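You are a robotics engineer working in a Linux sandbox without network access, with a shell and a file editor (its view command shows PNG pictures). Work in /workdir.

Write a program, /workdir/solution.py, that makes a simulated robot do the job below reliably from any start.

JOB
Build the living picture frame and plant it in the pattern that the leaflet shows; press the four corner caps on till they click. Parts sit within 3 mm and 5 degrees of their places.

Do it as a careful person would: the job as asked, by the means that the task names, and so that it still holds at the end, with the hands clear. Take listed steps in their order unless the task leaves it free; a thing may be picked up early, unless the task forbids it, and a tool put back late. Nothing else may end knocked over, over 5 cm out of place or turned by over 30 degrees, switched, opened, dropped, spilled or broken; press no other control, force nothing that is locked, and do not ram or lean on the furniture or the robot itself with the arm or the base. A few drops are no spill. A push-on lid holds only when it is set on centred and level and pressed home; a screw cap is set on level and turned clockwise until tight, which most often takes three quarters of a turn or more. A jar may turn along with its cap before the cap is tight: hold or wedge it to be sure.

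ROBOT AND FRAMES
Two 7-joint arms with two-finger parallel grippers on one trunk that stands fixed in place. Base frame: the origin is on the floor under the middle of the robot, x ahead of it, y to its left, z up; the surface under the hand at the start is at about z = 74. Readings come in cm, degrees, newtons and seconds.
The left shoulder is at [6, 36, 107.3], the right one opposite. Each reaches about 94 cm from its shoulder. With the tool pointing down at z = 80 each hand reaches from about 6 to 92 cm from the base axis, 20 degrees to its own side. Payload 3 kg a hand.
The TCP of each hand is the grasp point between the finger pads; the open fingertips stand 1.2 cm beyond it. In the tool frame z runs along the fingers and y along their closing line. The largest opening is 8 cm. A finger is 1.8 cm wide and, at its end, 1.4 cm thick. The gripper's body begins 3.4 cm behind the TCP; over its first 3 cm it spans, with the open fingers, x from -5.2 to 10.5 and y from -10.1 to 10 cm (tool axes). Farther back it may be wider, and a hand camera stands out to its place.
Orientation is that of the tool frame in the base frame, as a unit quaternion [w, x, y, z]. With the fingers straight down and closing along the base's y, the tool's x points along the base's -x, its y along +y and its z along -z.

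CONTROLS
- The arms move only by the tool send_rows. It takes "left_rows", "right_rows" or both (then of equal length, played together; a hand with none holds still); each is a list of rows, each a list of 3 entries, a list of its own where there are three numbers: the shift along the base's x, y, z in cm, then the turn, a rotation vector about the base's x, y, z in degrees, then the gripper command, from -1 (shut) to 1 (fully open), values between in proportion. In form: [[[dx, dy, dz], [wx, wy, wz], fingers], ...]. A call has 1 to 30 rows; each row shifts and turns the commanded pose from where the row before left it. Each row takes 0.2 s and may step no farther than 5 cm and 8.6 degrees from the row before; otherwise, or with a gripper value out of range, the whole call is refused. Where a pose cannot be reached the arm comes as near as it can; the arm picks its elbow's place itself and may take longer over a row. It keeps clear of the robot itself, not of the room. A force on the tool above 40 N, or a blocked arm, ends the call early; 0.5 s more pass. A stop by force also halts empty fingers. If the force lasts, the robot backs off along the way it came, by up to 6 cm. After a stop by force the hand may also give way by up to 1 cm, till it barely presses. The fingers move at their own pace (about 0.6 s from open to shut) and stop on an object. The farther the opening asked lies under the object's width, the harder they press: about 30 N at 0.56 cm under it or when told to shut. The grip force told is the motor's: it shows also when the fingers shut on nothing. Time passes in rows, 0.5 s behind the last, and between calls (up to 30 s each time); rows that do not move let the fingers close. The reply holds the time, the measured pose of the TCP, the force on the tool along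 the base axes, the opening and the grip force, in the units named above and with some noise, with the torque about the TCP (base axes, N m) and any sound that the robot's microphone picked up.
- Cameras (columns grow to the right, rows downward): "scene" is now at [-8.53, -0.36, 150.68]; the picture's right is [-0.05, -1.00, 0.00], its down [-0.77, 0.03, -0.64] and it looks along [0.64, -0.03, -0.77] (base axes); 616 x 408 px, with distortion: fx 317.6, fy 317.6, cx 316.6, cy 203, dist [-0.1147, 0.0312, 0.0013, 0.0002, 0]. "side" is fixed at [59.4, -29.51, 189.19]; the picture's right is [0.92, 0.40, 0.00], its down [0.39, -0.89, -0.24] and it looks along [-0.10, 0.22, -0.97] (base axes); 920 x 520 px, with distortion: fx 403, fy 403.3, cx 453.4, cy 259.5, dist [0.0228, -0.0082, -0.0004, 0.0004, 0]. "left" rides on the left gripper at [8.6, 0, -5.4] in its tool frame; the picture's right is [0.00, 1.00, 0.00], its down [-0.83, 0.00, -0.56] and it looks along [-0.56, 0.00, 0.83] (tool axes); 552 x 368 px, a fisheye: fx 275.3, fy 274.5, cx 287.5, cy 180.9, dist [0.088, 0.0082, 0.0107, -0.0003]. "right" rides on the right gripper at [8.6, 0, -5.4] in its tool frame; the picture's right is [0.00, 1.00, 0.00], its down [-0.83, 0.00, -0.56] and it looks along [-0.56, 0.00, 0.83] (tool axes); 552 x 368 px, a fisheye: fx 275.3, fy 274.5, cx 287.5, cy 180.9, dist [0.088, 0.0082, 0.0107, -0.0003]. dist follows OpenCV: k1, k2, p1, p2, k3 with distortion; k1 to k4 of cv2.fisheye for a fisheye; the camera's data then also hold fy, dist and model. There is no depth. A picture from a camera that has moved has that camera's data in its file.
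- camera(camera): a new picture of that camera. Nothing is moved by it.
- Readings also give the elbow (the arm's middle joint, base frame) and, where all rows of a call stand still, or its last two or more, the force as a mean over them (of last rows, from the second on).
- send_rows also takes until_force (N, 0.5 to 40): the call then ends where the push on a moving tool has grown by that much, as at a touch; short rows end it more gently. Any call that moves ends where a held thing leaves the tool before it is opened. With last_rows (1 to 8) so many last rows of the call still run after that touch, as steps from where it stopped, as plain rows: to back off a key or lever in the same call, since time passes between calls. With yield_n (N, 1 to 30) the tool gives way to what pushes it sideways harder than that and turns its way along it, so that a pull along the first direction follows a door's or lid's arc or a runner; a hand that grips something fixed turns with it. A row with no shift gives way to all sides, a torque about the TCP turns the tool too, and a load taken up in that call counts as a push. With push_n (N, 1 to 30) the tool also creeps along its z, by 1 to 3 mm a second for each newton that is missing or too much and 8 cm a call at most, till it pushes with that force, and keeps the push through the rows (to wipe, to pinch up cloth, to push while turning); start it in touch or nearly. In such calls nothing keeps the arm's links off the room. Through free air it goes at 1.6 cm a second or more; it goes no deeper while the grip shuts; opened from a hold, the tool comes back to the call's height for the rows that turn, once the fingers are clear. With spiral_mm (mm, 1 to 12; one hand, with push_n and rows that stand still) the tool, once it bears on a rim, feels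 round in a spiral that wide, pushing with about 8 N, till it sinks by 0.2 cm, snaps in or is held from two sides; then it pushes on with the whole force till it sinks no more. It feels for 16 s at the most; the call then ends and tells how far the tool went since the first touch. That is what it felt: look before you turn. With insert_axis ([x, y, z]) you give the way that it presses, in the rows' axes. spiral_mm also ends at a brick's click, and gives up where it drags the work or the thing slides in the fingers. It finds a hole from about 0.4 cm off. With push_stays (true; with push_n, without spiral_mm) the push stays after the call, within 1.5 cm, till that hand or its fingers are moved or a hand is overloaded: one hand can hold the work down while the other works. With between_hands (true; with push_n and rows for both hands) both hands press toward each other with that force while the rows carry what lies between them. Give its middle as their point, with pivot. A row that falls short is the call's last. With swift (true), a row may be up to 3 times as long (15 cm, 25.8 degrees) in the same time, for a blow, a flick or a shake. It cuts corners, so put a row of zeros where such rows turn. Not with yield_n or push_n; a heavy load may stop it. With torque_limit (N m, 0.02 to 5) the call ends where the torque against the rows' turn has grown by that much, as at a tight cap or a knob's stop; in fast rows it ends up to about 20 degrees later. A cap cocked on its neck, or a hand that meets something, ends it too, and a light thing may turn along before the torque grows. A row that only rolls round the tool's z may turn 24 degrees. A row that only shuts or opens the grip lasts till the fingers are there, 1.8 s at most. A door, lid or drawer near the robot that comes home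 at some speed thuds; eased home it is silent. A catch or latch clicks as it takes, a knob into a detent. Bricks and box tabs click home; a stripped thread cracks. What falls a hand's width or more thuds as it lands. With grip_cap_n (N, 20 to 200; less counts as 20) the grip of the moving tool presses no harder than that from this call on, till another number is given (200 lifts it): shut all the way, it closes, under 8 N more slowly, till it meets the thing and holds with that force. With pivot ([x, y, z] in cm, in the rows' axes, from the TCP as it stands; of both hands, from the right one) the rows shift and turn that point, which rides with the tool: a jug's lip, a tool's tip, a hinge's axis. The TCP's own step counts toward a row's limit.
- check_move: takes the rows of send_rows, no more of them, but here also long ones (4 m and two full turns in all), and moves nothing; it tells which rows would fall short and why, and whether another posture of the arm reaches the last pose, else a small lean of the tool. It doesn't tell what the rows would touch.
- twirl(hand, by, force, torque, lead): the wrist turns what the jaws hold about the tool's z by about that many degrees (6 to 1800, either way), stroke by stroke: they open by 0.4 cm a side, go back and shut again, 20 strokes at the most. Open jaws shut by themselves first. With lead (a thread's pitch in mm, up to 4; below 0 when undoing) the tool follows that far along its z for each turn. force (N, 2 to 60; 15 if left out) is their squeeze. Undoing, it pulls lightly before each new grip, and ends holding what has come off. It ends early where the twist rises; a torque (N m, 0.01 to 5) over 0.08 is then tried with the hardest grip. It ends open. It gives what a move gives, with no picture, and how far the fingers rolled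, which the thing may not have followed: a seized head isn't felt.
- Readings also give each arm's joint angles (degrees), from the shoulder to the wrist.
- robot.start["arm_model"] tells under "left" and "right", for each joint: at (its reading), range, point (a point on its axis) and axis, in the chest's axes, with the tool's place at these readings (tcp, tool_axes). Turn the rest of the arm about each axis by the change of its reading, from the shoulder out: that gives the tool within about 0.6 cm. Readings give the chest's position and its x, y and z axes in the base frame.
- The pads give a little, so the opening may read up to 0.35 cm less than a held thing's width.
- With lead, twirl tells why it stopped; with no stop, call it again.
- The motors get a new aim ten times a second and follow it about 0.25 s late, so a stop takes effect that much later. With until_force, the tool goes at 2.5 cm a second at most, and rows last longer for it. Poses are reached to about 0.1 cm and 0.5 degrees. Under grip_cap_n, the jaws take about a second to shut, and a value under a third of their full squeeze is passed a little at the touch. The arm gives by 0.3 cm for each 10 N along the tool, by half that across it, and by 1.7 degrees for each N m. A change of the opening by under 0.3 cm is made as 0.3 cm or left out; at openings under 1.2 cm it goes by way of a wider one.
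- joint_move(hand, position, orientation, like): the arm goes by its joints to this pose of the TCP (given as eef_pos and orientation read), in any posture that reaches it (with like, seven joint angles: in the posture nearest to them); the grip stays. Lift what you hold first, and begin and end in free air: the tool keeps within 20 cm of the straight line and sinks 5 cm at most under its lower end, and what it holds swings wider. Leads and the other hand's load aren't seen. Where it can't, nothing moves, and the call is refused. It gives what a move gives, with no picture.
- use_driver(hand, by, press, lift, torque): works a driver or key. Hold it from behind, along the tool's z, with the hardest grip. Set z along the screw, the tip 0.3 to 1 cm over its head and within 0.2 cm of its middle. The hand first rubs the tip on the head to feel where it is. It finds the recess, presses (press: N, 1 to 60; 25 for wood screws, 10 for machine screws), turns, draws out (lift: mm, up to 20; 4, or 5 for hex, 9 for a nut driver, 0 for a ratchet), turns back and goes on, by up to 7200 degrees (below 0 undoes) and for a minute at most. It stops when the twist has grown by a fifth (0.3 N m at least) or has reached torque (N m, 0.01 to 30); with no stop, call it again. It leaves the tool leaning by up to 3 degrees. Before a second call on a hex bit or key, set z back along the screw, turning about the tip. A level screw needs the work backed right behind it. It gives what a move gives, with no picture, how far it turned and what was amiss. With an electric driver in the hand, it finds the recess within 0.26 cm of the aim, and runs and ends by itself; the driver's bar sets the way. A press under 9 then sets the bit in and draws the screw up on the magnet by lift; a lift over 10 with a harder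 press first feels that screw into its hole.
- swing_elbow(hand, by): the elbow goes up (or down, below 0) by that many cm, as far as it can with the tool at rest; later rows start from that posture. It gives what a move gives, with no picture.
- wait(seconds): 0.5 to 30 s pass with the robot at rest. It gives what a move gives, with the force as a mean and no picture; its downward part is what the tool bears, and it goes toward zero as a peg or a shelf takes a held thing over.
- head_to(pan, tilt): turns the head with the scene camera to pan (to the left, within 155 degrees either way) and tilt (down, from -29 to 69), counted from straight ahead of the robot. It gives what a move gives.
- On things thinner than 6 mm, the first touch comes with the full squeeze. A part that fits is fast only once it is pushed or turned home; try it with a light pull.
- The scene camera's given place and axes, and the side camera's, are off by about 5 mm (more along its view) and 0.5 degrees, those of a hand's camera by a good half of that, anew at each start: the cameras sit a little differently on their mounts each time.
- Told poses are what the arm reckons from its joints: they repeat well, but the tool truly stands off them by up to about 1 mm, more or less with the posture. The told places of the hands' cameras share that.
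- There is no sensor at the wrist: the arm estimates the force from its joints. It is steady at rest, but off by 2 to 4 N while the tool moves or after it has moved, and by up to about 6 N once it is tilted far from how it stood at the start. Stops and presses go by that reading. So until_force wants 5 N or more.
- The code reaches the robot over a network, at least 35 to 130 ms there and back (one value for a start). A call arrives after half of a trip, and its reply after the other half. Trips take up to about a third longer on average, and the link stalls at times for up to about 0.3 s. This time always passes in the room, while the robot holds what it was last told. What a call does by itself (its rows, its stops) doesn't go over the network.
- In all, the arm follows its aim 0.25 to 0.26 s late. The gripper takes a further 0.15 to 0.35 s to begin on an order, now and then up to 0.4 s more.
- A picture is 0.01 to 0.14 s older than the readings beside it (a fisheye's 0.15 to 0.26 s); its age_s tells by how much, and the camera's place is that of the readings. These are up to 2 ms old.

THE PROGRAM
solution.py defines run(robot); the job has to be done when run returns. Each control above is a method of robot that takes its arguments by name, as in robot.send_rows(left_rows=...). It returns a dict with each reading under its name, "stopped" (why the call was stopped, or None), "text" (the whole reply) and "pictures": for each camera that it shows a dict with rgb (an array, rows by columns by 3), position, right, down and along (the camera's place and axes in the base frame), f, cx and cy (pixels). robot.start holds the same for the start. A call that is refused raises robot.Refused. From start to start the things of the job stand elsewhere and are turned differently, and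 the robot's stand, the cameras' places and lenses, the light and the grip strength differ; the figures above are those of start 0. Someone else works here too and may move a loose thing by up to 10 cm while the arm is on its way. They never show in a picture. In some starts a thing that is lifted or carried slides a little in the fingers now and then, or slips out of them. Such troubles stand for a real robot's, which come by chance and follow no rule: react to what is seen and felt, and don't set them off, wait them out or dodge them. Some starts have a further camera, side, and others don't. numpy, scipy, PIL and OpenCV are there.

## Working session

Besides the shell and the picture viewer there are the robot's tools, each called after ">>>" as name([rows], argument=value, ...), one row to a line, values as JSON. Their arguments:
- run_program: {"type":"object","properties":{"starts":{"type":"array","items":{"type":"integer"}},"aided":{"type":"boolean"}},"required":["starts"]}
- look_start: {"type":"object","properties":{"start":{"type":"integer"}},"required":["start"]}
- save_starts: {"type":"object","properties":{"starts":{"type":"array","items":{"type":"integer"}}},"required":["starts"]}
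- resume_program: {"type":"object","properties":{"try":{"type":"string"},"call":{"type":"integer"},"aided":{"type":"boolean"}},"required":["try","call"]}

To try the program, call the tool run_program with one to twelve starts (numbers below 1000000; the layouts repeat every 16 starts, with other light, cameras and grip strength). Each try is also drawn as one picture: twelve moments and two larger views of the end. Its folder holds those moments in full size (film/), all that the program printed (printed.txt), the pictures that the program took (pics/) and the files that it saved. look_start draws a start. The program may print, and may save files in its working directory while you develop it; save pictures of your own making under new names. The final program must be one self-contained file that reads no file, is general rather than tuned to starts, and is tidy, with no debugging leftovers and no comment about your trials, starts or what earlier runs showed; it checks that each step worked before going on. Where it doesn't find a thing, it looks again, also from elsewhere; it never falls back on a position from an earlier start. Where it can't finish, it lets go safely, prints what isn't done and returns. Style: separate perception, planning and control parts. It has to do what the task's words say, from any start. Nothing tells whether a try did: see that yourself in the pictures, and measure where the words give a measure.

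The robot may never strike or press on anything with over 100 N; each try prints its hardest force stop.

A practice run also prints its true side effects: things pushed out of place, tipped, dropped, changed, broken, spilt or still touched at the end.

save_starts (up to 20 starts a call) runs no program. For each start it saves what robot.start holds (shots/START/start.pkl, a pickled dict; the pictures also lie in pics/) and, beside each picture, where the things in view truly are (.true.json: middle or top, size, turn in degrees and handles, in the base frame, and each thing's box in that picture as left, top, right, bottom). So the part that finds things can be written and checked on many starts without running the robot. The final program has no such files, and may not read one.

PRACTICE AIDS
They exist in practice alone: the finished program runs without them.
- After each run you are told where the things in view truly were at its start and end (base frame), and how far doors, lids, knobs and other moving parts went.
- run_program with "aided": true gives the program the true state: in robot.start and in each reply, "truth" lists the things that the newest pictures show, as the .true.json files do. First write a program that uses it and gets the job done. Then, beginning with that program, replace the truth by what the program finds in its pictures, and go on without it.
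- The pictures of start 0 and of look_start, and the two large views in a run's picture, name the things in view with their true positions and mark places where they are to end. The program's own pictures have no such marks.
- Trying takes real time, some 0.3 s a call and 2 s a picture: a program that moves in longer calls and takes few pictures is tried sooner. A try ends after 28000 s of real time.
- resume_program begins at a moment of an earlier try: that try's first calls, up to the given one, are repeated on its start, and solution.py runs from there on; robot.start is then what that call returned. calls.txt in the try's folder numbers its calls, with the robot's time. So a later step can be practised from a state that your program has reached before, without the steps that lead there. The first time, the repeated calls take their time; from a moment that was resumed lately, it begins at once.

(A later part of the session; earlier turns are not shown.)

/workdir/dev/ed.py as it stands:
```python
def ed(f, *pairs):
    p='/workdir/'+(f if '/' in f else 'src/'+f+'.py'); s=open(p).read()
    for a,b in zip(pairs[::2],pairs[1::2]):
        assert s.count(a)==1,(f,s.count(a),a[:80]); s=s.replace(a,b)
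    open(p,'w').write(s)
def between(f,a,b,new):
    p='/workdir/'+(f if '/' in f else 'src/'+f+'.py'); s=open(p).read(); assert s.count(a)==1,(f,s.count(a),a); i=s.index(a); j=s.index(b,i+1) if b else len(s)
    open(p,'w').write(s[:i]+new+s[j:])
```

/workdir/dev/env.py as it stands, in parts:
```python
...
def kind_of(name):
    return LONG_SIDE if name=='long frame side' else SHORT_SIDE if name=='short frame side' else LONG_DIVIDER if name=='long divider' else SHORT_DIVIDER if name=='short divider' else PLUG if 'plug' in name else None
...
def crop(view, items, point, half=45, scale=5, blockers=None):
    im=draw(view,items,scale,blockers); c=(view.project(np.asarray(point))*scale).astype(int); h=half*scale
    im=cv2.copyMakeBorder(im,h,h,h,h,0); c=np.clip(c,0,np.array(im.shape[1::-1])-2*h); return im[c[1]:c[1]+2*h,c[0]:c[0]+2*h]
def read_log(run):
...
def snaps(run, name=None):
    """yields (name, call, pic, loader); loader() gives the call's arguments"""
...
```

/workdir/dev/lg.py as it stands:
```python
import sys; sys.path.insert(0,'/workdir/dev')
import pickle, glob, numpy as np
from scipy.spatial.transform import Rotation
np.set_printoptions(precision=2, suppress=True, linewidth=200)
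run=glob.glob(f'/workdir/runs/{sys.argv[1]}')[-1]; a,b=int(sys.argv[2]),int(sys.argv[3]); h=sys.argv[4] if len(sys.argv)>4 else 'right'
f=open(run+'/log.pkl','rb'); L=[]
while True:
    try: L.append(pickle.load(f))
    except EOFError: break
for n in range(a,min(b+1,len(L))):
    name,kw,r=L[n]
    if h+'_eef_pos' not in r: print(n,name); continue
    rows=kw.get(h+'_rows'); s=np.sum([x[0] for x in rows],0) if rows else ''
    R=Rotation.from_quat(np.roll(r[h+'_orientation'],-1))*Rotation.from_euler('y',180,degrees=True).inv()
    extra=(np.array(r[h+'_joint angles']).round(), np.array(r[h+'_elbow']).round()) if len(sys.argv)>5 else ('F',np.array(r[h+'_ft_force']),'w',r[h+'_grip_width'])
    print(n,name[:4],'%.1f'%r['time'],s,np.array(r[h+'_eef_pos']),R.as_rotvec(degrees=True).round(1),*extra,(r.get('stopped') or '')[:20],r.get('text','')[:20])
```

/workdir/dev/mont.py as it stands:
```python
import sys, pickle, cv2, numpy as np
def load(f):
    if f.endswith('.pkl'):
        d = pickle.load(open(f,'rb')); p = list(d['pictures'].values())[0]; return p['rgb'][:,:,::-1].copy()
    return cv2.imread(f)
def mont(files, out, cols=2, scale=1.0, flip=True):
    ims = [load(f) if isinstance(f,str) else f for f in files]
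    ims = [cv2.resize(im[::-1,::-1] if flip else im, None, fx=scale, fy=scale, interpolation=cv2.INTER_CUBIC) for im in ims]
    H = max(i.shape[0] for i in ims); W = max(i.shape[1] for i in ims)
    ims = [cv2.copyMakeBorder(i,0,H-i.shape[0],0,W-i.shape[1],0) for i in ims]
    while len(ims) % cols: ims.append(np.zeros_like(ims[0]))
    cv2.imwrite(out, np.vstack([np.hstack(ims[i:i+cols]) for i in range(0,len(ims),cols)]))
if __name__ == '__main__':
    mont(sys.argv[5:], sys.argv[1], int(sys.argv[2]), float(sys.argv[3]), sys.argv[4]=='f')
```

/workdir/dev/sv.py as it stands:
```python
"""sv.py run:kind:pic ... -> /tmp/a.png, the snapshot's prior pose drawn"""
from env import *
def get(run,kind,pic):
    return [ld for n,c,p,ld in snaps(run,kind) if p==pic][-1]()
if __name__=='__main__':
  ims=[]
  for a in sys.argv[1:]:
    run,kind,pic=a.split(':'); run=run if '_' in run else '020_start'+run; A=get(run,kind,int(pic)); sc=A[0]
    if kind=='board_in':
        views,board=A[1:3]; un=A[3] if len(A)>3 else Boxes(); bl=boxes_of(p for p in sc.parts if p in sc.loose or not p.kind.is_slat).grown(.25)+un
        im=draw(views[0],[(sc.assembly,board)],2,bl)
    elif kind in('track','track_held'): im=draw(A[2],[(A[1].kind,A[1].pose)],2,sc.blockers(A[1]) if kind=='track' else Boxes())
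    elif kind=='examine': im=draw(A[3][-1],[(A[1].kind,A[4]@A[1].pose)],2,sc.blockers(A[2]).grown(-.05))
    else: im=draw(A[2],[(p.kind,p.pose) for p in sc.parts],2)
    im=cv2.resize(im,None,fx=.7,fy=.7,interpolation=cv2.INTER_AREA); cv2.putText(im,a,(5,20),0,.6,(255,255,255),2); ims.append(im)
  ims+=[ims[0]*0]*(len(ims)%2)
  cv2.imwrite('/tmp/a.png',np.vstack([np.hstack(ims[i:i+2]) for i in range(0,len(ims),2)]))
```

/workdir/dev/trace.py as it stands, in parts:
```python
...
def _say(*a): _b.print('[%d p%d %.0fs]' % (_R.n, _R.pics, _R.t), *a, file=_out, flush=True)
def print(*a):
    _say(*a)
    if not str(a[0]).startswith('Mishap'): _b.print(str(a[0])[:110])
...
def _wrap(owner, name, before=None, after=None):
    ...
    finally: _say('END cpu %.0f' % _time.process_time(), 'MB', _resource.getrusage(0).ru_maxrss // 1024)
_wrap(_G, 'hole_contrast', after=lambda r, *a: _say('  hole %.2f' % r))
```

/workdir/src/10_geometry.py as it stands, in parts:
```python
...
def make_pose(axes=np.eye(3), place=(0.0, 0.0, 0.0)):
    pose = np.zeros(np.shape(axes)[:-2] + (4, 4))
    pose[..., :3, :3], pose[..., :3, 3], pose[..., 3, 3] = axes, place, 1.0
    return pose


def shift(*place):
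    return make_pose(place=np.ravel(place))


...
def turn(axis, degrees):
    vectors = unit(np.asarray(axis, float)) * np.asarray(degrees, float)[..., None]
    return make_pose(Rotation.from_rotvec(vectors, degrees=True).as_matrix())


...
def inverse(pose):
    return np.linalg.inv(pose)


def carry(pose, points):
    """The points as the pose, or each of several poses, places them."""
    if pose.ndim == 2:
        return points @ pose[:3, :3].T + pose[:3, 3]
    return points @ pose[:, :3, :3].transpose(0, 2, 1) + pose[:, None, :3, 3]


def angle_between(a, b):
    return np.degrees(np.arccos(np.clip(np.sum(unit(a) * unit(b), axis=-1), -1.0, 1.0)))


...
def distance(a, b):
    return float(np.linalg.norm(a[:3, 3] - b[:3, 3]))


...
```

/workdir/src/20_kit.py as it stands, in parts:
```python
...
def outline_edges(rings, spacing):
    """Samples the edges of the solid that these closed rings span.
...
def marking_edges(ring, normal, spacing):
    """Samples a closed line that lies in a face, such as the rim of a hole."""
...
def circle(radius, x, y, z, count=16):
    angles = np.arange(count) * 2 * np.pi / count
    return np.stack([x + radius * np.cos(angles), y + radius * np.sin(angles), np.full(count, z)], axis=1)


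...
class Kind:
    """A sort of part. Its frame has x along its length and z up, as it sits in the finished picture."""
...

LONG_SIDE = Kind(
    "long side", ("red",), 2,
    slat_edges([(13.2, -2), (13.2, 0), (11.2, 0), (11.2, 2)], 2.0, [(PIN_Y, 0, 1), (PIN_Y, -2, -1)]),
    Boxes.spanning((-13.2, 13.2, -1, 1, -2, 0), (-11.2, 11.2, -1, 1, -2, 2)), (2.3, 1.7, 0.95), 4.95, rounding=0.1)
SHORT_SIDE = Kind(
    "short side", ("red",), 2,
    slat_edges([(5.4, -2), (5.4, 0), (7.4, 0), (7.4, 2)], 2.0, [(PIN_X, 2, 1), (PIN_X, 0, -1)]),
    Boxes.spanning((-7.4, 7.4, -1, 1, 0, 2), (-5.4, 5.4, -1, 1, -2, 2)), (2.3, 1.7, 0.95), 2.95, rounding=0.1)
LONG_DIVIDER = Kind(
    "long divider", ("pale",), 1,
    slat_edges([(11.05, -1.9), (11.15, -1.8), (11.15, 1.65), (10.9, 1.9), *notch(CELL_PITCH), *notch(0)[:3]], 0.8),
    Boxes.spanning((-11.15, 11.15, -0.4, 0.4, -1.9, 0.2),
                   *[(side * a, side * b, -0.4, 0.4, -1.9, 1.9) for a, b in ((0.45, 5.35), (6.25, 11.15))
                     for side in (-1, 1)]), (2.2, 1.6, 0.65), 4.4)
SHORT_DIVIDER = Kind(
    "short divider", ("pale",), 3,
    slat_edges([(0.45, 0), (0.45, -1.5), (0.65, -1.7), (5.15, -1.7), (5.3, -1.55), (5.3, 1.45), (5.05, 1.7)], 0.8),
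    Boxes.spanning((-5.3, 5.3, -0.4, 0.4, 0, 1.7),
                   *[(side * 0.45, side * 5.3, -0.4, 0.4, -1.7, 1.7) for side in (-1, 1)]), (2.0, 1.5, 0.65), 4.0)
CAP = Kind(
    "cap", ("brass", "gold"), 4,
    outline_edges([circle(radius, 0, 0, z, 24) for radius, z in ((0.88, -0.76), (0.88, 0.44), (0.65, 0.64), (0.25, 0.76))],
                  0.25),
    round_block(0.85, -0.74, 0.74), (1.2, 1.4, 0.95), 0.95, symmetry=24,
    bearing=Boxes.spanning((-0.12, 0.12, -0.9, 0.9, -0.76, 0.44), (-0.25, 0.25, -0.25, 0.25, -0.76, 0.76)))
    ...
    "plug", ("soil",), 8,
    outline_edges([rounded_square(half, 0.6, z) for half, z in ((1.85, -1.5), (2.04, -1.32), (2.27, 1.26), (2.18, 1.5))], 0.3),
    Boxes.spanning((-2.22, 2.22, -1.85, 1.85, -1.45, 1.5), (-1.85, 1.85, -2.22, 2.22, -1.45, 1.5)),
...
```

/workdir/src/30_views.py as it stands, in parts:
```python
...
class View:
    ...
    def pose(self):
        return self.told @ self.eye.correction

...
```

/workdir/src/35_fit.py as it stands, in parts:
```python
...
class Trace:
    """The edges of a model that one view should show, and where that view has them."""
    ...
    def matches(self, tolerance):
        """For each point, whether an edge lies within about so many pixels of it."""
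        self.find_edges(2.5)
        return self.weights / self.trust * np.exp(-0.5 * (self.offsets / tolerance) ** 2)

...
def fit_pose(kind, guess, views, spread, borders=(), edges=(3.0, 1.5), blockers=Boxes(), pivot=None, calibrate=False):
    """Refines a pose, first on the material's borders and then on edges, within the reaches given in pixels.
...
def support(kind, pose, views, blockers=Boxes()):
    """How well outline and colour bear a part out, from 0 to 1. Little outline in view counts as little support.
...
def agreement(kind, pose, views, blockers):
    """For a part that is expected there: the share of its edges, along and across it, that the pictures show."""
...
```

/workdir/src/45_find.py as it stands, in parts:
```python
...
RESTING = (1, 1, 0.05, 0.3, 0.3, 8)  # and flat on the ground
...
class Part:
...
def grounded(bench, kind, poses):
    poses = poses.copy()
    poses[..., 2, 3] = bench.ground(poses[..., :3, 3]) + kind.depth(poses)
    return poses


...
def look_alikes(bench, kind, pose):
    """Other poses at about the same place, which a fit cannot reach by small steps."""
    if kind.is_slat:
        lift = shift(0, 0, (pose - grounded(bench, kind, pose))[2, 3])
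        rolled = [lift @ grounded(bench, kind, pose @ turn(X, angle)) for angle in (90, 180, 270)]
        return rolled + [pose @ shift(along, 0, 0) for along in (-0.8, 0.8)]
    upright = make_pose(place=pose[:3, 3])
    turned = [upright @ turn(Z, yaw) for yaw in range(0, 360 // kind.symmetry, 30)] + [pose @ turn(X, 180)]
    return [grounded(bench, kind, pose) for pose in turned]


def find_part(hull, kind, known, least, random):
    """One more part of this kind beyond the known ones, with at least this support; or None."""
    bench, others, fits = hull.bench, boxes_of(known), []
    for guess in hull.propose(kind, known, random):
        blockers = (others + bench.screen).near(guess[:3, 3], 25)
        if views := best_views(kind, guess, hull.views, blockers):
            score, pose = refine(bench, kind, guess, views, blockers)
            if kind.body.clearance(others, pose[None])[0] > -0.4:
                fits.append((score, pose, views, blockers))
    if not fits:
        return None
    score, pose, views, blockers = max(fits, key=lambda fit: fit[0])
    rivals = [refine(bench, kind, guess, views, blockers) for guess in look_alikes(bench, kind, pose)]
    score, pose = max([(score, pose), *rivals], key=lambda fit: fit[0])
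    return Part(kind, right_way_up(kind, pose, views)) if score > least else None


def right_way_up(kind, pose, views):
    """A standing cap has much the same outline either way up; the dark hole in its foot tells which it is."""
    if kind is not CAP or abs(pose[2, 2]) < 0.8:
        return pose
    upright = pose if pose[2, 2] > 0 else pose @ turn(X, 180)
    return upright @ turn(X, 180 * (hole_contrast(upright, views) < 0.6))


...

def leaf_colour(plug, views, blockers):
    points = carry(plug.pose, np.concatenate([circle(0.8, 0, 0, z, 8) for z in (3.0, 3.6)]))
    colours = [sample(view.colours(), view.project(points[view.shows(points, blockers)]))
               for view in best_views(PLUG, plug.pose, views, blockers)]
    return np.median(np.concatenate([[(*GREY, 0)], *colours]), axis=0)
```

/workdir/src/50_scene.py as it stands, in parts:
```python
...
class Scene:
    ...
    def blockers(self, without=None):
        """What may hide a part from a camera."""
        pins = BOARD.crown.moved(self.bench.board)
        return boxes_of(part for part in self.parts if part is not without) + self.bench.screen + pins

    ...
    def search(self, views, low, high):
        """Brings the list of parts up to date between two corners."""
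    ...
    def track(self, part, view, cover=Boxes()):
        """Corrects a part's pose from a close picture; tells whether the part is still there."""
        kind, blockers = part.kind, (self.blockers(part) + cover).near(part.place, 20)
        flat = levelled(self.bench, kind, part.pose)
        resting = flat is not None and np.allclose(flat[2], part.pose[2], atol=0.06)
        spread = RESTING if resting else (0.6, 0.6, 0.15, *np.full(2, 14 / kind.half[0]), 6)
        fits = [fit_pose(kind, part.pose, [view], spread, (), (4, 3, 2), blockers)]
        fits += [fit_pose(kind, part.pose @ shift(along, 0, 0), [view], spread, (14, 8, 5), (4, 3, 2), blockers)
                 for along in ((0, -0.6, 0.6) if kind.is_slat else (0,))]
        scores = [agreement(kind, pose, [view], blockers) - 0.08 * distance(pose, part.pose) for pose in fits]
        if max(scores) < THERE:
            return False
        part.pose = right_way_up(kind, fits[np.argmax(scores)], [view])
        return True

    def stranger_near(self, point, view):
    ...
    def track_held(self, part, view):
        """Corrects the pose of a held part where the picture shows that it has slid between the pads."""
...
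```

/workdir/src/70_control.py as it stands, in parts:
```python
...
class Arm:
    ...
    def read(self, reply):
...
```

```bash
cd /workdir; python3 dev/lg.py 022_start41 393 424 right | cut -c1-200; cd dev; python3 sv.py 022_start41:track_held:62 022_start41:track_held:63 022_start41:track_held:65 022_start41:track_held:66
```

```text
393 send 643.2 [-0.01 -0.01 -0.46] [70.13  0.62 83.35] [ 0.2 -0.1 -0.7] F [1.5 1.1 2.2] w 0.76  
394 send 644.4 [-0.01  0.   -0.27] [70.08  0.54 83.2 ] [ 0.1 -0.2 -0.7] F [1.1 0.7 2. ] w 0.76  
395 send 646.3 [ 0.    0.   -4.97] [70.07  0.62 82.23] [-0.2 -0.1 -0.7] F [0.9 0.2 1.3] w 0.76 stopped in row 6 (ri 
396 wait 647.6  [70.06  0.59 82.33] [-0.2 -0.6 -0.7] F [0.7 0.  1.2] w 0.76  
397 wait 648.8  [70.06  0.59 82.34] [-0.2 -0.6 -0.7] F [0.5 0.1 1.2] w 0.76  
398 camera
399 send 654.3 [0. 0. 0.] [69.92  0.6  79.84] [ 0.  -8.9 -1.1] F [0.9 0.5 3.9] w 0.76 stopped in row 4 (ri 
400 send 656.0 [0.  0.  1.8] [69.95  0.67 81.6 ] [ 0.  -9.1 -1.1] F [0.6 0.4 1.2] w 0.76  
401 wait 657.2  [69.95  0.66 81.58] [ 0.  -8.9 -1.1] F [0.8 0.4 1. ] w 0.76  
402 camera
403 send 659.5 [0.   0.   2.62] [69.95  0.66 84.24] [ 0.  -8.9 -1.1] F [ 0.8  0.9 -0.2] w 0.76  
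404 send 660.7 [ 0.15 -0.03  1.29] [70.09  0.61 85.51] [ 0.  -0.3 -0.3] F [0.5 0.8 0.2] w 0.76  
405 wait 662.0  [70.11  0.61 85.54] [ 0.1 -0.5 -0.3] F [0.5 0.9 0.2] w 0.76  
406 camera
407 send 664.3 [-0.06  0.02 -1.32] [70.06  0.63 84.23] [ 0.3  0.2 -0.6] F [0.2 0.9 1.3] w 0.76  
408 send 665.5 [-0.01 -0.   -0.41] [70.05  0.62 83.81] [ 0.3 -0.2 -0.6] F [0.5 0.4 0.4] w 0.76  
409 send 666.6 [ 0.    0.   -0.39] [70.04  0.62 83.45] [ 0.3 -0.2 -0.6] F [0.4 1.1 0.5] w 0.76  
410 send 667.6 [ 0.    0.   -0.38] [70.01  0.62 83.06] [ 0.3 -0.2 -0.6] F [1.3 0.2 1.1] w 0.76  
411 send 671.2 [ 0.    0.   -4.84] [70.07  0.67 79.89] [ 0.5 -0.6 -0.6] F [-1.1  0.7  3.2] w 0.76 stopped in row 14 (r 
412 wait 672.5  [69.99  0.64 79.9 ] [ 0.3 -0.2 -0.7] F [0.4 0.2 1.9] w 0.76  
413 wait 673.7  [69.98  0.65 79.9 ] [ 0.3 -0.2 -0.6] F [0.1 0.1 1.9] w 0.76  
414 camera
415 send 691.4 [0. 0. 0.] [70.04  0.33 79.54] [ 0.6 -0.1 -1.1] F [3.1 0.2 7.1] w 0.76  
416 send 693.0 [0.  0.  1.8] [69.77  0.22 80.81] [ 0.2  0.2 -1.6] F [ 0.5  0.  -0.2] w 0.76  
417 send 694.3 [0.27 0.11 0.53] [70.09  0.38 81.34] [ 0.7 -0.1 -1.1] F [ 1.1 -1.4 -0.2] w 0.76  
418 wait 695.5  [70.08  0.37 81.33] [ 0.7 -0.1 -1.1] F [ 1.2 -1.1 -0.4] w 0.76  
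419 camera
420 send 698.0 [0.   0.   2.73] [70.09  0.3  84.1 ] [ 0.7 -0.1 -1.1] F [0.2 1.  0.9] w 0.76  
421 send 699.0 [0.56 0.38 1.92] [70.6   0.68 85.97] [ 0.2 -0.5 -0.6] F [ 0.7  0.7 -0.2] w 0.76  
422 wait 700.3  [70.6   0.7  85.99] [ 0.2 -0.6 -0.6] F [0.6 0.8 0.1] w 0.76  
423 camera
424 send 702.6 [-0.   -0.02 -1.28] [70.63  0.67 84.7 ] [ 0.6  0.5 -0.6] F [ 1.1 -0.1  0.7] w 0.76  
```

View /tmp/a.png

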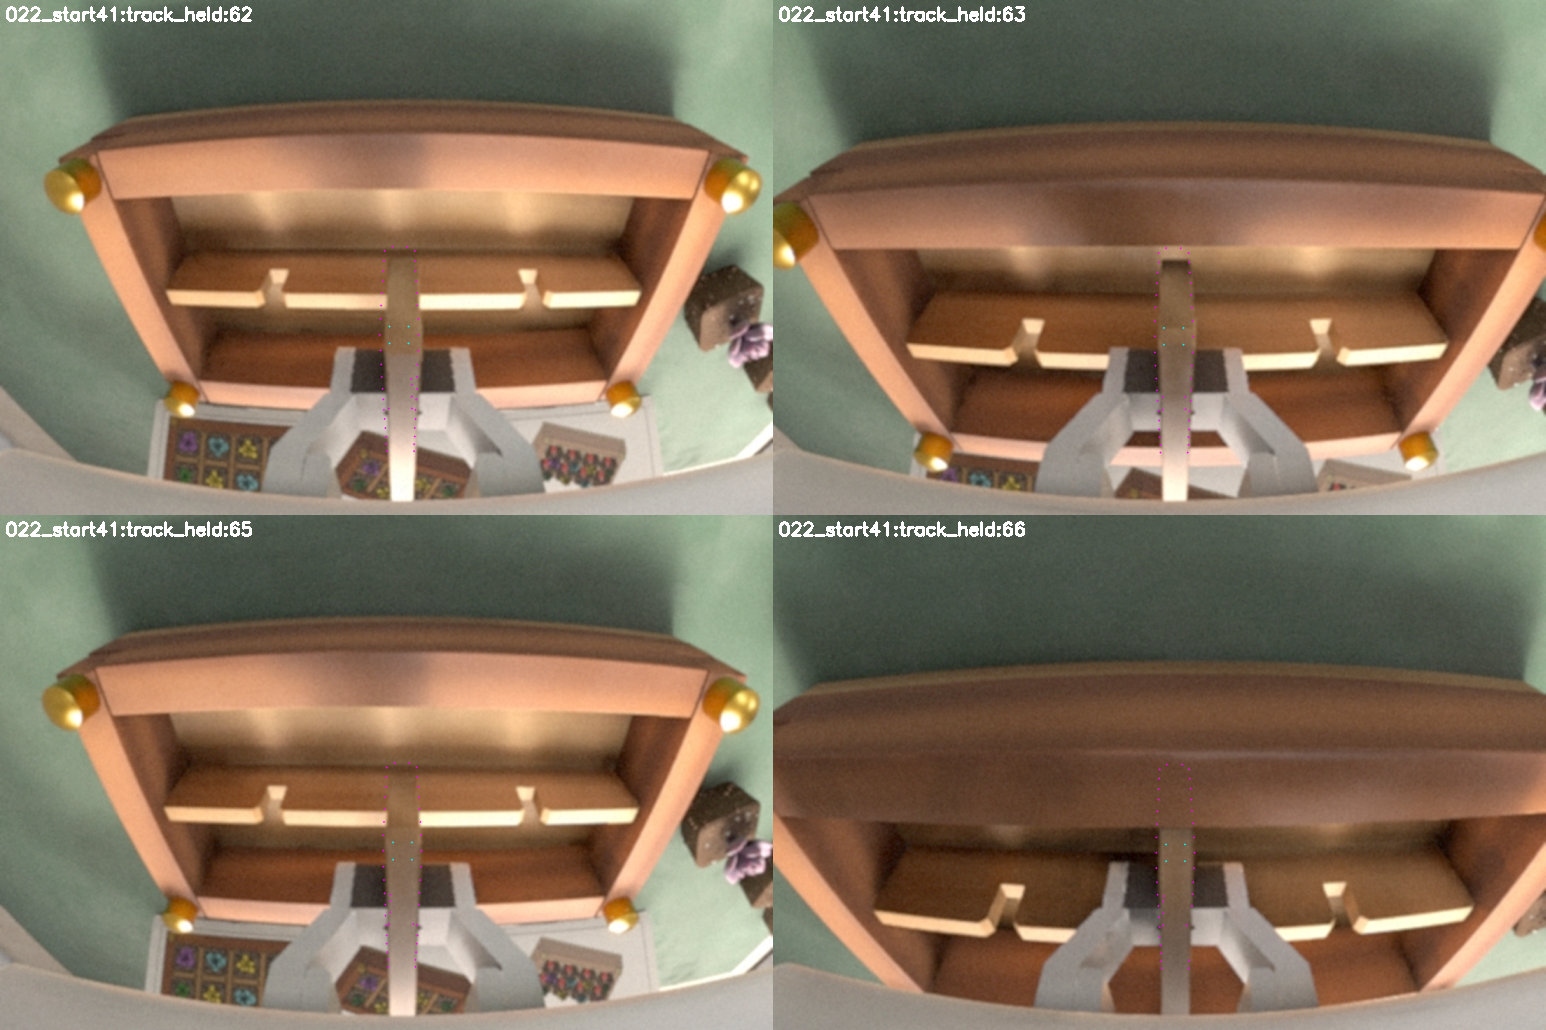

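```bash
cd /workdir; cat > dev/e1.py <<'E'
from env import *
import re
def errs(run, verbose=False, kinds=(SHORT_DIVIDER,LONG_DIVIDER,LONG_SIDE,SHORT_SIDE)):
    L=read_log(run); pics=[r for n,kw,r in L if n=='camera']
    for n,c,p,ld in snaps(run,'track_held'):
        sc,part,view=ld()
        if part.kind not in kinds: continue
        T=pics[p-1].get('truth') or []
        ts=[t for t in T if kind_of(t['name']) is part.kind]
        if not ts: continue
        prior=part.pose.copy(); sc.track_held(part,view)
        t=min(ts,key=lambda t:np.linalg.norm(np.array(t['centre'])-part.place))
        sides=[t['centre'] for t in T if t['name']=='long frame side' and abs(t['centre'][2]-78.1)<.15]
        yield run,p,part,prior,view,t,sides,sc
if __name__=='__main__':
  for run in sys.argv[1:]:
    for run,p,part,prior,view,t,sides,sc in errs(run,kinds=(SHORT_DIVIDER,)):
        print(run[4:],p,'true-prior',np.array(t['centre'])-prior[:3,3],'true-fit',np.array(t['centre'])-part.place,'tilt',t['tilt'],'endx %.1f'%carry(inverse(view.tool)@prior,part.kind.edges[:,0])[:,0].max(),'sides-board',(np.array(sides)-sc.bench.board[:3,3])[:,0] if sides else '', 'h %.1f'%(prior[2,3]-77.8))
E
cd dev; python3 e1.py 022_start41 022_start35 022_start42 022_start46 020_start41 | cut -c1-200
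```

```text
start41 62 true-prior [0.41 0.03 0.01] true-fit [ 0.35  0.01 -0.  ] tilt 0 endx 3.2 sides-board [-6.51  6.49] h 6.8
start41 63 true-prior [0.3  0.02 0.22] true-fit [0.31 0.01 0.22] tilt 5 endx 3.2 sides-board [-6.52  6.38] h 3.6
start41 65 true-prior [ 0.46 -0.04  0.62] true-fit [ 0.41 -0.04  0.62] tilt 13 endx 3.2 sides-board [-6.52  6.48] h 6.8
start41 66 true-prior [0.34 0.02 0.96] true-fit [0.87 0.01 1.46] tilt 21 endx 3.1 sides-board [-6.53  6.47] h 1.1
start41 68 true-prior [ 0.84 -0.04  1.66] true-fit [ 0.78 -0.04  1.65] tilt 24 endx 3.7 sides-board [-6.43  6.47] h 6.7
start41 69 true-prior [ 0.78 -0.05  1.6 ] true-fit [ 1.26 -0.05  1.76] tilt 25 endx 3.6 sides-board [-6.43  6.47] h 0.4
start41 71 true-prior [ 1.51 -0.02  1.54] true-fit [ 2.48 -0.03  1.72] tilt 14 endx 4.3 sides-board [-6.43  6.47] h 6.8
start41 72 true-prior [ 2.75 -0.08  1.73] true-fit [ 3.67 -0.09  2.03] tilt 16 endx 5.2 sides-board [-6.45  6.45] h 1.2
start41 125 true-prior [-0.01  0.04  0.  ] true-fit [-0.    0.01  0.01] tilt 0 endx 8.3 sides-board [ 8.38 21.28] h 6.8
start35 53 true-prior [-0.05  0.07  0.05] true-fit [-0.03  0.09  0.07] tilt 1 endx 7.4 sides-board [-6.4  6.5] h 6.7
start35 54 true-prior [-0.04  0.07  0.02] true-fit [0.47 0.08 0.15] tilt 0 endx 7.4 sides-board [-6.41  6.49] h 0.2
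start35 56 true-prior [0.55 0.06 0.22] true-fit [0.99 0.07 0.2 ] tilt 3 endx 8.0 sides-board [-6.42  6.48] h 6.8
start35 57 true-prior [0.96 0.02 0.16] true-fit [0.   0.03 0.13] tilt 1 endx 8.4 sides-board [-6.42  6.48] h 3.7
start35 59 true-prior [0.08 0.06 0.11] true-fit [0.05 0.06 0.13] tilt 2 endx 7.4 sides-board [-6.43  6.47] h 6.8
start35 60 true-prior [0.   0.09 0.19] true-fit [0.56 0.09 0.21] tilt 0 endx 7.4 sides-board [-6.42  6.48] h 0.1
start35 63 true-prior [-0.03 -0.01  0.02] true-fit [-0.03  0.02  0.05] tilt 0 endx 7.4 sides-board [-6.44  6.46] h 6.8
start35 64 true-prior [-0.02  0.01  0.04] true-fit [-0.02  0.02  0.04] tilt 0 endx 7.4 sides-board [-6.46  6.44] h 0.3
start35 67 true-prior [ 0.01 -0.01 -0.01] true-fit [-0.    0.01  0.01] tilt 0 endx 7.4 sides-board [-6.47  6.43] h 6.7
start35 68 true-prior [ 0.01  0.04 -0.01] true-fit [ 0.01  0.05 -0.01] tilt 0 endx 7.4 sides-board [-6.44  6.46] h 0.2
start42 51 true-prior [-0.02  0.    0.02] true-fit [-0.03  0.01  0.01] tilt 0 endx 7.4 sides-board [-6.57  6.33] h 6.9
start42 52 true-prior [-0.1   0.07 -0.03] true-fit [-0.09  0.07 -0.04] tilt 0 endx 7.4 sides-board [-6.55  6.35] h 1.4
start42 53 true-prior [-0.01  0.1  -0.03] true-fit [-0.    0.1  -0.05] tilt 0 endx 7.4 sides-board [-6.95  6.05] h 0.0
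start42 56 true-prior [ 0.01 -0.01 -0.06] true-fit [-0.02  0.   -0.07] tilt 0 endx 7.4 sides-board [-6.58  6.42] h 6.8
start42 57 true-prior [-0.07  0.07 -0.05] true-fit [-0.05  0.08 -0.07] tilt 0 endx 7.4 sides-board [-6.59  6.41] h 0.3
start42 60 true-prior [-0.09  0.06  0.01] true-fit [-0.07  0.07  0.  ] tilt 0 endx 7.4 sides-board [-6.59  6.41] h 6.9
start42 61 true-prior [-0.04  0.06 -0.04] true-fit [-0.01  0.07 -0.06] tilt 0 endx 7.4 sides-board [-6.56  6.44] h 0.2
start46 94 true-prior [-0.01  0.04 -0.04] true-fit [-0.02  0.03 -0.04] tilt 0 endx 7.4 sides-board [-6.56  6.24] h 6.8
start46 95 true-prior [-0.03  0.03 -0.11] true-fit [-0.03  0.03 -0.12] tilt 0 endx 7.4 sides-board [-6.5  6.3] h 1.5
start46 96 true-prior [-0.02  0.01 -0.05] true-fit [-0.02  0.   -0.06] tilt 0 endx 7.4 sides-board [-6.7  6.1] h 0.2
start46 99 true-prior [-0.03  0.04 -0.1 ] true-fit [-0.08  0.05 -0.11] tilt 0 endx 3.3 sides-board [-6.53  6.27] h 6.9
start46 100 true-prior [-0.1  -0.01 -0.14] true-fit [-0.09 -0.01 -0.14] tilt 1 endx 3.2 sides-board [-6.49  6.31] h 1.5
start46 101 true-prior [-0.1  -0.02 -0.07] true-fit [-0.09 -0.02 -0.06] tilt 0 endx 3.2 sides-board [-6.49  6.31] h 0.3
start46 104 true-prior [-0.02  0.05 -0.05] true-fit [-0.05  0.03 -0.04] tilt 0 endx 7.4 sides-board [-6.46  6.34] h 6.8
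start46 105 true-prior [-0.11  0.01 -0.12] true-fit [-0.1   0.01 -0.13] tilt 1 endx 7.4 sides-board [-6.49  6.31] h 0.3
start41 84 true-prior [-0.11  0.04  0.01] true-fit [-0.11  0.02  0.01] tilt 1 endx 3.2 sides-board [-6.53  6.47] h 6.7
start41 85 true-prior [-0.16  0.02 -0.01] true-fit [ 0.55 -0.01  0.46] tilt 1 endx 3.2 sides-board [-6.54  6.46] h 0.3
start41 88 true-prior [0.01 0.07 0.01] true-fit [-0.04  0.05 -0.01] tilt 0 endx 3.4 sides-board [-6.55  6.45] h 6.7
start41 89 true-prior [-0.08 -0.03  0.02] true-fit [-0.08 -0.04  0.01] tilt 1 endx 3.4 sides-board [-6.53  6.47] h 0.2
start41 92 true-prior [-0.01 -0.02  0.04] true-fit [-0.02 -0.04  0.04] tilt 0 endx 3.2 sides-board [-6.55  6.45] h 6.8
start41 93 true-prior [ 0.01 -0.02  0.02] true-fit [ 0.01 -0.04  0.02] tilt 0 endx 3.2 sides-board [-6.46  6.44] h 1.4
start41 94 true-prior [ 0.04 -0.03  0.02] true-fit [ 0.04 -0.03  0.02] tilt 0 endx 3.2 sides-board [-6.76  6.14] h -0.0
```

```bash
cd /workdir; python3 - <<'E'
import sys; sys.path.insert(0,'dev')
from env import *
for run,h,rs in (('022_start41','right',list(range(391,401))+list(range(408,414))),('022_start46','right',list(range(613,620))+list(range(643,650))),('022_start35','right',range(356,379))):
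    L=read_log(run); print(run)
    for n in rs:
        name,kw,r=L[n]
        if name!='camera': print(n,name[:4],np.array(r[h+'_eef_pos']),'F',np.array(r[h+'_ft_force']),'M',np.array(r[h+'_moment']),(r.get('stopped') or '')[:18])
E
```

```text
022_start41
391 send [70.12  0.68 84.16] F [0.7 1.1 1.9] M [-0.13  0.1  -0.04] 
392 send [70.12  0.65 83.89] F [1.1 1.3 2.6] M [-0.12  0.2   0.07] 
393 send [70.13  0.62 83.35] F [1.5 1.1 2.2] M [-0.18  0.19  0.08] 
394 send [70.08  0.54 83.2 ] F [1.1 0.7 2. ] M [-0.13  0.29 -0.05] 
395 send [70.07  0.62 82.23] F [0.9 0.2 1.3] M [-0.22  0.01 -0.18] stopped in row 6 (
396 wait [70.06  0.59 82.33] F [0.7 0.  1.2] M [-0.23 -0.03 -0.25] 
397 wait [70.06  0.59 82.34] F [0.5 0.1 1.2] M [-0.23 -0.06 -0.25] 
399 send [69.92  0.6  79.84] F [0.9 0.5 3.9] M [-0.08  0.34 -0.03] stopped in row 4 (
400 send [69.95  0.67 81.6 ] F [0.6 0.4 1.2] M [-0.12  0.21 -0.36] 
408 send [70.05  0.62 83.81] F [0.5 0.4 0.4] M [-0.12  0.15 -0.11] 
409 send [70.04  0.62 83.45] F [0.4 1.1 0.5] M [-0.18  0.13 -0.04] 
410 send [70.01  0.62 83.06] F [1.3 0.2 1.1] M [-0.07  0.23 -0.04] 
411 send [70.07  0.67 79.89] F [-1.1  0.7  3.2] M [-0.15  0.05  0.01] stopped in row 14 
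412 wait [69.99  0.64 79.9 ] F [0.4 0.2 1.9] M [-0.14  0.1  -0.1 ] 
413 wait [69.98  0.65 79.9 ] F [0.1 0.1 1.9] M [-0.13  0.09 -0.11] 
022_start46
613 send [68.49  0.92 83.74] F [-1.5  0.3  0.9] M [-0.05 -0.15  0.1 ] 
614 send [68.51  0.94 83.41] F [-0.2 -0.7  1. ] M [0.03 0.02 0.04] 
615 send [68.51  0.94 83.07] F [ 0.4 -1.3  0.9] M [-0.02  0.05  0.06] 
616 send [68.49  0.99 80.15] F [ 0.2  0.9 -1. ] M [-0.05  0.01  0.06] stopped in row 14 
617 wait [68.5   0.98 80.15] F [-0.3  0.3 -0.8] M [ 0.   -0.02  0.04] 
619 send [68.1   0.58 78.71] F [1.5 3.2 0.6] M [-0.09  0.18  0.07] stopped in row 4 (
643 send [64.41  6.74 83.82] F [-0.1  0.4  0.5] M [-0.07  0.12  0.12] 
644 send [64.43  6.67 83.4 ] F [-2.3  0.7  1.4] M [-0.11 -0.04  0.1 ] 
645 send [64.38  6.72 82.97] F [-1.1 -1.4 -0.1] M [0.15 0.04 0.04] 
646 send [64.41  6.71 80.2 ] F [-0.1 -0.1  1.2] M [-0.01  0.12  0.11] stopped in row 13 
647 wait [64.41  6.71 80.19] F [-0.1 -0.3  1.1] M [0.01 0.12 0.1 ] 
649 send [64.45  6.72 78.71] F [-0.3 -0.3  0.4] M [-0.03  0.11  0.07] stopped in row 4 (
022_start35
356 send [59.35  0.64 83.76] F [ 0.5  0.  -0.1] M [0.09 0.05 0.  ] 
357 send [59.31  0.54 83.32] F [-0.4  0.6  0.1] M [-0.05 -0.11  0.04] 
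358 send [59.3   0.58 82.94] F [-1.1  2.4  0.4] M [-0.1  -0.06  0.  ] 
359 send [59.33  0.65 78.62] F [-0.1  0.8  1.3] M [-0.01  0.13  0.01] stopped in row 18 
360 send [59.35  0.64 78.87] F [ 1.6 -0.1 -2.4] M [ 0.12  0.22 -0.04] 
361 wait [59.35  0.64 78.86] F [ 1.5 -0.1 -2.5] M [ 0.14  0.24 -0.05] 
363 send [59.36  0.63 80.67] F [ 0.6  0.  -2.5] M [ 0.17  0.23 -0.01] 
364 wait [59.36  0.63 80.65] F [ 0.5  0.  -2.5] M [0.16 0.21 0.  ] 
366 send [59.29  0.58 83.89] F [ 0.   1.2 -2.1] M [-0.04  0.01 -0.02] 
367 send [59.8   0.69 85.71] F [-0.1  0.4 -1.3] M [ 0.09 -0.01 -0.1 ] 
368 wait [59.81  0.69 85.75] F [ 0.   0.4 -1.1] M [ 0.09 -0.01 -0.1 ] 
370 send [60.23  0.65 84.24] F [-0.2  0.9  0.2] M [ 0.07  0.08 -0.06] 
371 send [60.34  0.67 83.86] F [1.5 1.1 0.6] M [ 0.01  0.19 -0.04] 
372 send [60.34  0.65 83.49] F [0.5 1.8 0.1] M [-0.04  0.08  0.  ] 
373 send [60.2   0.68 83.11] F [0.6 1.7 0.9] M [-0.04  0.21 -0.07] 
374 send [60.26  0.7  82.59] F [1.  0.4 1.3] M [ 0.05  0.25 -0.13] stopped in row 6 (
375 wait [60.3   0.6  82.56] F [ 0.7  1.6 -0.4] M [-0.1   0.21 -0.16] 
376 wait [60.29  0.61 82.56] F [ 0.6  1.7 -0.4] M [-0.09  0.22 -0.15] 
378 send [60.21  0.66 82.49] F [ 1.  -4.1  7.3] M [ 0.17 -0.12 -0.06] 
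```

```bash
cd /workdir; for r in runs/01[3-9]_* runs/02*; do [ -f $r/trace.txt ] && python3 - $r <<'E'
import sys,re
tr=open(sys.argv[1]+'/trace.txt').read()
out=[]
for blk in tr.split('PLAN')[1:]:
    m=re.match(r'.*-> (long side|short side|cap|long divider)',blk)
    if not m or 'spiral' not in blk: continue
    s=m[1]+' @'+re.search(r'\n\[(\d+)',blk)[1]
    for l in blk.split('\n'):
        if m:=re.search(r'rise (\S+) \[(.*?)\]',l): s+=' r'+m[1]+'('+re.sub(' +',' ',m[2]).strip()+')'
        if 'spiral' in l: s+=' SP'
        if 'snap' in l: s+=' snap'
        if m:=re.search(r'lined \[(.*?)\]',l): s+=' L'
    out.append(s)
if out: print(sys.argv[1][5:],' | '.join(out))
E
done; grep -c "rise" runs/02*/trace.txt | tr '\n' ' '; python3 dev/lg.py 022_start46 558 563 left | cut -c1-150
```

```text
013_start15 short side @163 L SP r1.08(-0.4 0.25)
013_start2 cap @246 L SP snap snap r-0.17(0.16 0.12) | long divider @378 L SP r-0.04(-0.66 -0.46) L r0.06(-0.02 -0.11)
015_start15 cap @194 L snap SP r0.04(0.21 0.01)
020_start38 cap @197 L SP snap snap r0.10(-0.01 0.03)
020_start41 long side @107 L SP r1.14(0.18 -0.47) r0.25(0.24 -0.52) | cap @316 L SP r-0.21(0.34 0.07) snap | cap @341 L SP r0.10(-0.36 -0.31) snap
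020_start45 short side @168 L SP r0.02(0. 0.38) r0.03(0. 0.34)
020_start47 long side @111 L SP r0.01(-0.06 -0.1) r0.01(-0.14 -0.09) | cap @245 L SP snap snap r0.09(-0.04 0.09)
022_start41 cap @221 L SP snap snap r-0.19(0.19 -0.04)
022_start46 cap @352 L SP r0.81(-0.05 0.35) L SP r0.70(-0.47 0.87) L SP r0.65(-0.1 -0.17) L SP r0.35(-0.41 -0.29) | cap @518 L SP snap snap r-0.02(-0.09 -0.03) | long divider @539 L SP r-0.02(-0.34 0.11)
runs/020_start37/trace.txt:16 runs/020_start38/trace.txt:16 runs/020_start41/trace.txt:16 runs/020_start45/trace.txt:16 runs/020_start46/trace.txt:6 runs/020_start47/trace.txt:16 runs/021_start46/trace.txt:0 runs/022_start35/trace.txt:18 runs/022_start39/trace.txt:16 runs/022_start41/trace.txt:17 runs/022_start42/trace.txt:16 runs/022_start44/trace.txt:16 runs/022_start46/trace.txt:20 558 send 961.7 [-0.01  0.01 -0.37] [66.72  4.59 83.38] [  0.    0.1 -92.4] F [ 0.  -0.6 -1.1] w 0.76  
559 send 966.0 [ 0.    0.   -5.18] [66.83  4.51 79.06] [ -0.1   0.  -92.4] F [ 0.3  0.4 -0.2] w 0.76 stopped in row 18 (l 
560 wait 967.2  [66.77  4.55 79.04] [ -0.1   0.1 -92.6] F [ 0.6 -0.4 -0.8] w 0.76  
561 wait 968.5  [66.77  4.55 79.05] [ -0.1   0.1 -92.6] F [ 0.6 -0.4 -0.8] w 0.76  
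562 camera
563 send 982.9 [0. 0. 0.] [66.37  4.64 78.66] [  0.1  -0.6 -92.6] F [ 0.7 -2.6  0.7] w 0.76 stopped in row 4 (le 
```

```bash
cd /workdir; git -C /workdir status 2>/dev/null | head -1; cp -r src dev/src_1030; python3 - <<'E'
import sys; sys.path.insert(0,'dev')
from ed import *
ed('20_kit','''    outline_edges([circle(radius, 0, 0, z, 24) for radius, z in ((0.88, -0.76), (0.88, 0.44), (0.65, 0.64), (0.25, 0.76))],
                  0.25),
''','''    np.concatenate([outline_edges([circle(radius, 0, 0, z, 24) for radius, z in CAP_PROFILE], 0.25),
                    marking_edges(circle(0.33, 0, 0, -0.76, 12), -Z, 1.0)]),
''','''LONG_SIDE = Kind(''','''CAP_PROFILE = ((0.88, -0.76), (0.88, 0.44), (0.65, 0.64), (0.25, 0.76))
PLUG_PROFILE = ((1.85, -1.5), (2.04, -1.32), (2.27, 1.26), (2.18, 1.5))
LONG_SIDE = Kind(''',
'''for half, z in ((1.85, -1.5), (2.04, -1.32), (2.27, 1.26), (2.18, 1.5))], 0.3),''','''for half, z in PLUG_PROFILE], 0.3),''')
ed('45_find','''    upright = make_pose(place=pose[:3, 3])
    turned = [upright @ turn(Z, yaw) for yaw in range(0, 360 // kind.symmetry, 30)] + [pose @ turn(X, 180)]
    return [grounded(bench, kind, pose) for pose in turned]
''','''    attitudes = [turn(Z, yaw) for yaw in range(0, 360 // kind.symmetry, 30)]
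    if kind is CAP:
        attitudes += [turn(X, 180)] + [turn(Z, yaw) @ turn(X, 90) for yaw in range(0, 360, 30)]
    return [pose @ turn(X, 180)] + [grounded(bench, kind, shift(pose[:3, 3]) @ attitude) for attitude in attitudes]
''','''Part(kind, right_way_up(kind, pose, views))''','Part(kind, pose)')
between('45_find','def right_way_up','def leaf_colour','')
ed('50_scene','''        fits += [fit_pose(kind, part.pose @ shift(along, 0, 0), [view], spread, (14, 8, 5), (4, 3, 2), blockers)
                 for along in ((0, -0.6, 0.6) if kind.is_slat else (0,))]
        scores = [agreement(kind, pose, [view], blockers) - 0.08 * distance(pose, part.pose) for pose in fits]
''','''        fits += [fit_pose(kind, part.pose @ shift(along, 0, 0), [view], spread, (14, 8, 5), (4, 3, 2), blockers)
                 for along in ((0, -0.6, 0.6) if kind.is_slat else (0,))]
        if kind is CAP:
            fits += [fit_pose(kind, guess, [view], RESTING, (8, 5), (4, 3, 2), blockers)
                     for guess in look_alikes(self.bench, kind, fits[-1])]
        scores = [agreement(kind, pose, [view], blockers) - 0.08 * distance(pose, part.pose)
                  - 0.03 * (pose[:3, 2] @ part.pose[:3, 2] < 0.9) for pose in fits]
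''','right_way_up(kind, fits[np.argmax(scores)], [view])','fits[np.argmax(scores)]')
ed('dev/trace.py',"_wrap(_G, 'hole_contrast', after=lambda r, *a: _say('  hole %.2f' % r))\n",'')
E
cat > dev/c2.py <<'E'
from env import *
for run in sys.argv[1:]:
    o=[]
    for n,c,p,ld in snaps(run,'track'):
        sc,part,view=ld()[:3]
        if part.kind is not CAP: continue
        b=part.pose.copy(); t=time.time(); r=sc.track(part,view)
        o.append('p%d %s t%.0f>%.0f a%.0f %.2f'%(p,'' if r else 'LOST',angle_between(b[:3,2],Z),part.tilt,angle_between(b[:3,2],part.pose[:3,2]),agreement(CAP,part.pose,[view],sc.blockers(part))))
    print(run,' | '.join(o),'%.1fs'%(time.time()-t))
E
cd dev; python3 c2.py $(cd ../runs; ls -d 02[02]* 015*)
```

```text
015_start0 p38  t0>0 a0 0.97 | p40  t0>0 a0 0.97 | p45  t0>0 a0 0.97 | p47 LOST t0>0 a0 0.25 | p52  t0>0 a0 0.96 | p54  t0>0 a0 0.87 0.3s
015_start14  0.3s
015_start15 p38  t0>0 a0 1.00 | p40  t0>0 a0 0.96 | p50  t0>0 a0 0.97 | p52  t0>0 a0 0.93 | p54  t0>0 a0 0.97 0.3s
015_start3 p40  t0>0 a0 0.93 | p42  t0>0 a0 0.95 | p44  t0>0 a0 0.93 | p46  t0>0 a0 0.94 0.3s
015_start9 p22  t0>0 a0 0.98 | p25  t0>90 a90 0.93 | p28 LOST t0>0 a0 0.31 | p31 LOST t0>0 a0 0.55 | p34  t0>90 a90 0.94 0.2s
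020_start37 p38  t0>0 a0 0.99 | p47  t0>0 a0 0.97 | p49  t0>0 a0 0.94 | p51  t0>0 a0 0.92 | p53  t6>2 a4 0.96 0.3s
020_start38 p38  t0>0 a0 0.95 | p40  t0>0 a0 0.95 | p42  t0>0 a0 0.96 | p44  t0>0 a0 0.95 0.3s
020_start41 p49  t0>0 a0 0.98 | p59  t0>0 a0 0.96 | p61  t0>0 a0 0.94 | p63  t0>0 a0 0.96 | p72  t0>0 a0 0.95 | p77  t0>0 a0 0.95 0.3s
020_start45 p44  t0>0 a0 0.92 | p46  t0>0 a0 0.95 | p48  t0>0 a0 0.94 | p50  t0>0 a0 0.92 0.3s
020_start46  0.3s
020_start47 p38  t0>0 a0 0.98 | p48  t0>0 a0 0.99 | p50  t0>0 a0 0.94 | p52  t0>0 a0 0.94 | p54  t0>0 a0 0.92 0.3s
022_start35 p40  t0>0 a0 0.94 | p42  t0>0 a0 0.93 | p44  t0>0 a0 0.93 | p46  t0>0 a0 0.98 0.3s
022_start39 p38  t0>0 a0 0.98 | p40  t0>0 a0 0.97 | p42  t0>0 a0 0.98 | p44  t0>0 a0 0.96 0.3s
022_start41 p39  t0>0 a0 0.97 | p41  t13>1 a14 0.95 | p43  t0>0 a0 0.97 | p48  t0>0 a0 0.98 | p50  t0>0 a0 0.91 | p55  t0>0 a0 0.93 0.3s
022_start42 p38  t0>0 a0 0.95 | p40  t0>0 a0 0.96 | p42  t0>0 a0 0.96 | p44  t0>90 a90 0.96 0.3s
022_start44 p38  t0>0 a0 0.96 | p40  t0>0 a0 0.96 | p42  t0>0 a0 0.97 | p47  t0>0 a0 0.93 | p49  t0>0 a0 0.98 0.3s
022_start46 p40  t0>0 a0 0.99 | p42  t0>0 a0 0.93 | p44  t0>0 a0 0.98 | p46  t90>90 a0 0.94 | p51  t90>90 a0 0.98 | p56  t0>90 a90 0.96 | p68  t144>144 a0 0.96 | p69  t37>36 a10 0.94 | p70  t36>38 a9 0.99 | p71  t38>38 a0 0.98 | p76  t90>90 a1 0.92 | p81  t0>0 a0 0.95 0.3s
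```

```bash
cd /workdir/dev; cat > c3.py <<'E'
from env import *
from sv import get
ims=[]
for a in sys.argv[1:]:
    run,p=a.split(':'); sc,part,view=get(run,'track',int(p))[:3]; b=part.pose.copy(); sc.track(part,view); bl=sc.blockers(part)
    up=fit_pose(CAP,grounded(sc.bench,CAP,shift(part.place)),[view],RESTING,(8,5),(4,3,2),bl)
    print(a,[ (round(agreement(CAP,q,[view],bl),2),round(support(CAP,q,[view],bl),2),round(float(Trace(CAP,q,view,bl).matches(0.8).mean()),2),len(Trace(CAP,q,view,bl).points)) for q in (up,part.pose)])
    ims.append(np.vstack([crop(view,it,part.place,28,5,bl) for it in ([],[(CAP,up)],[(CAP,part.pose)])]))
cv2.imwrite('/tmp/a.png',np.hstack(ims))
E
python3 c3.py 022_start42:44 015_start9:25 015_start9:34 022_start46:56 022_start46:68
```

```text
022_start42:44 [(0.8, 0.79, 0.98, 12), (0.96, 0.95, 0.82, 16)]
015_start9:25 [(0.79, 0.37, 0.95, 12), (0.93, 0.57, 0.77, 20)]
015_start9:34 [(0.59, 0.2, 0.66, 10), (0.94, 0.38, 0.81, 15)]
022_start46:56 [(0.81, 0.81, 0.61, 43), (0.96, 0.9, 0.86, 58)]
022_start46:68 [(0.75, 0.72, 0.49, 40), (0.96, 0.91, 0.87, 51)]
```

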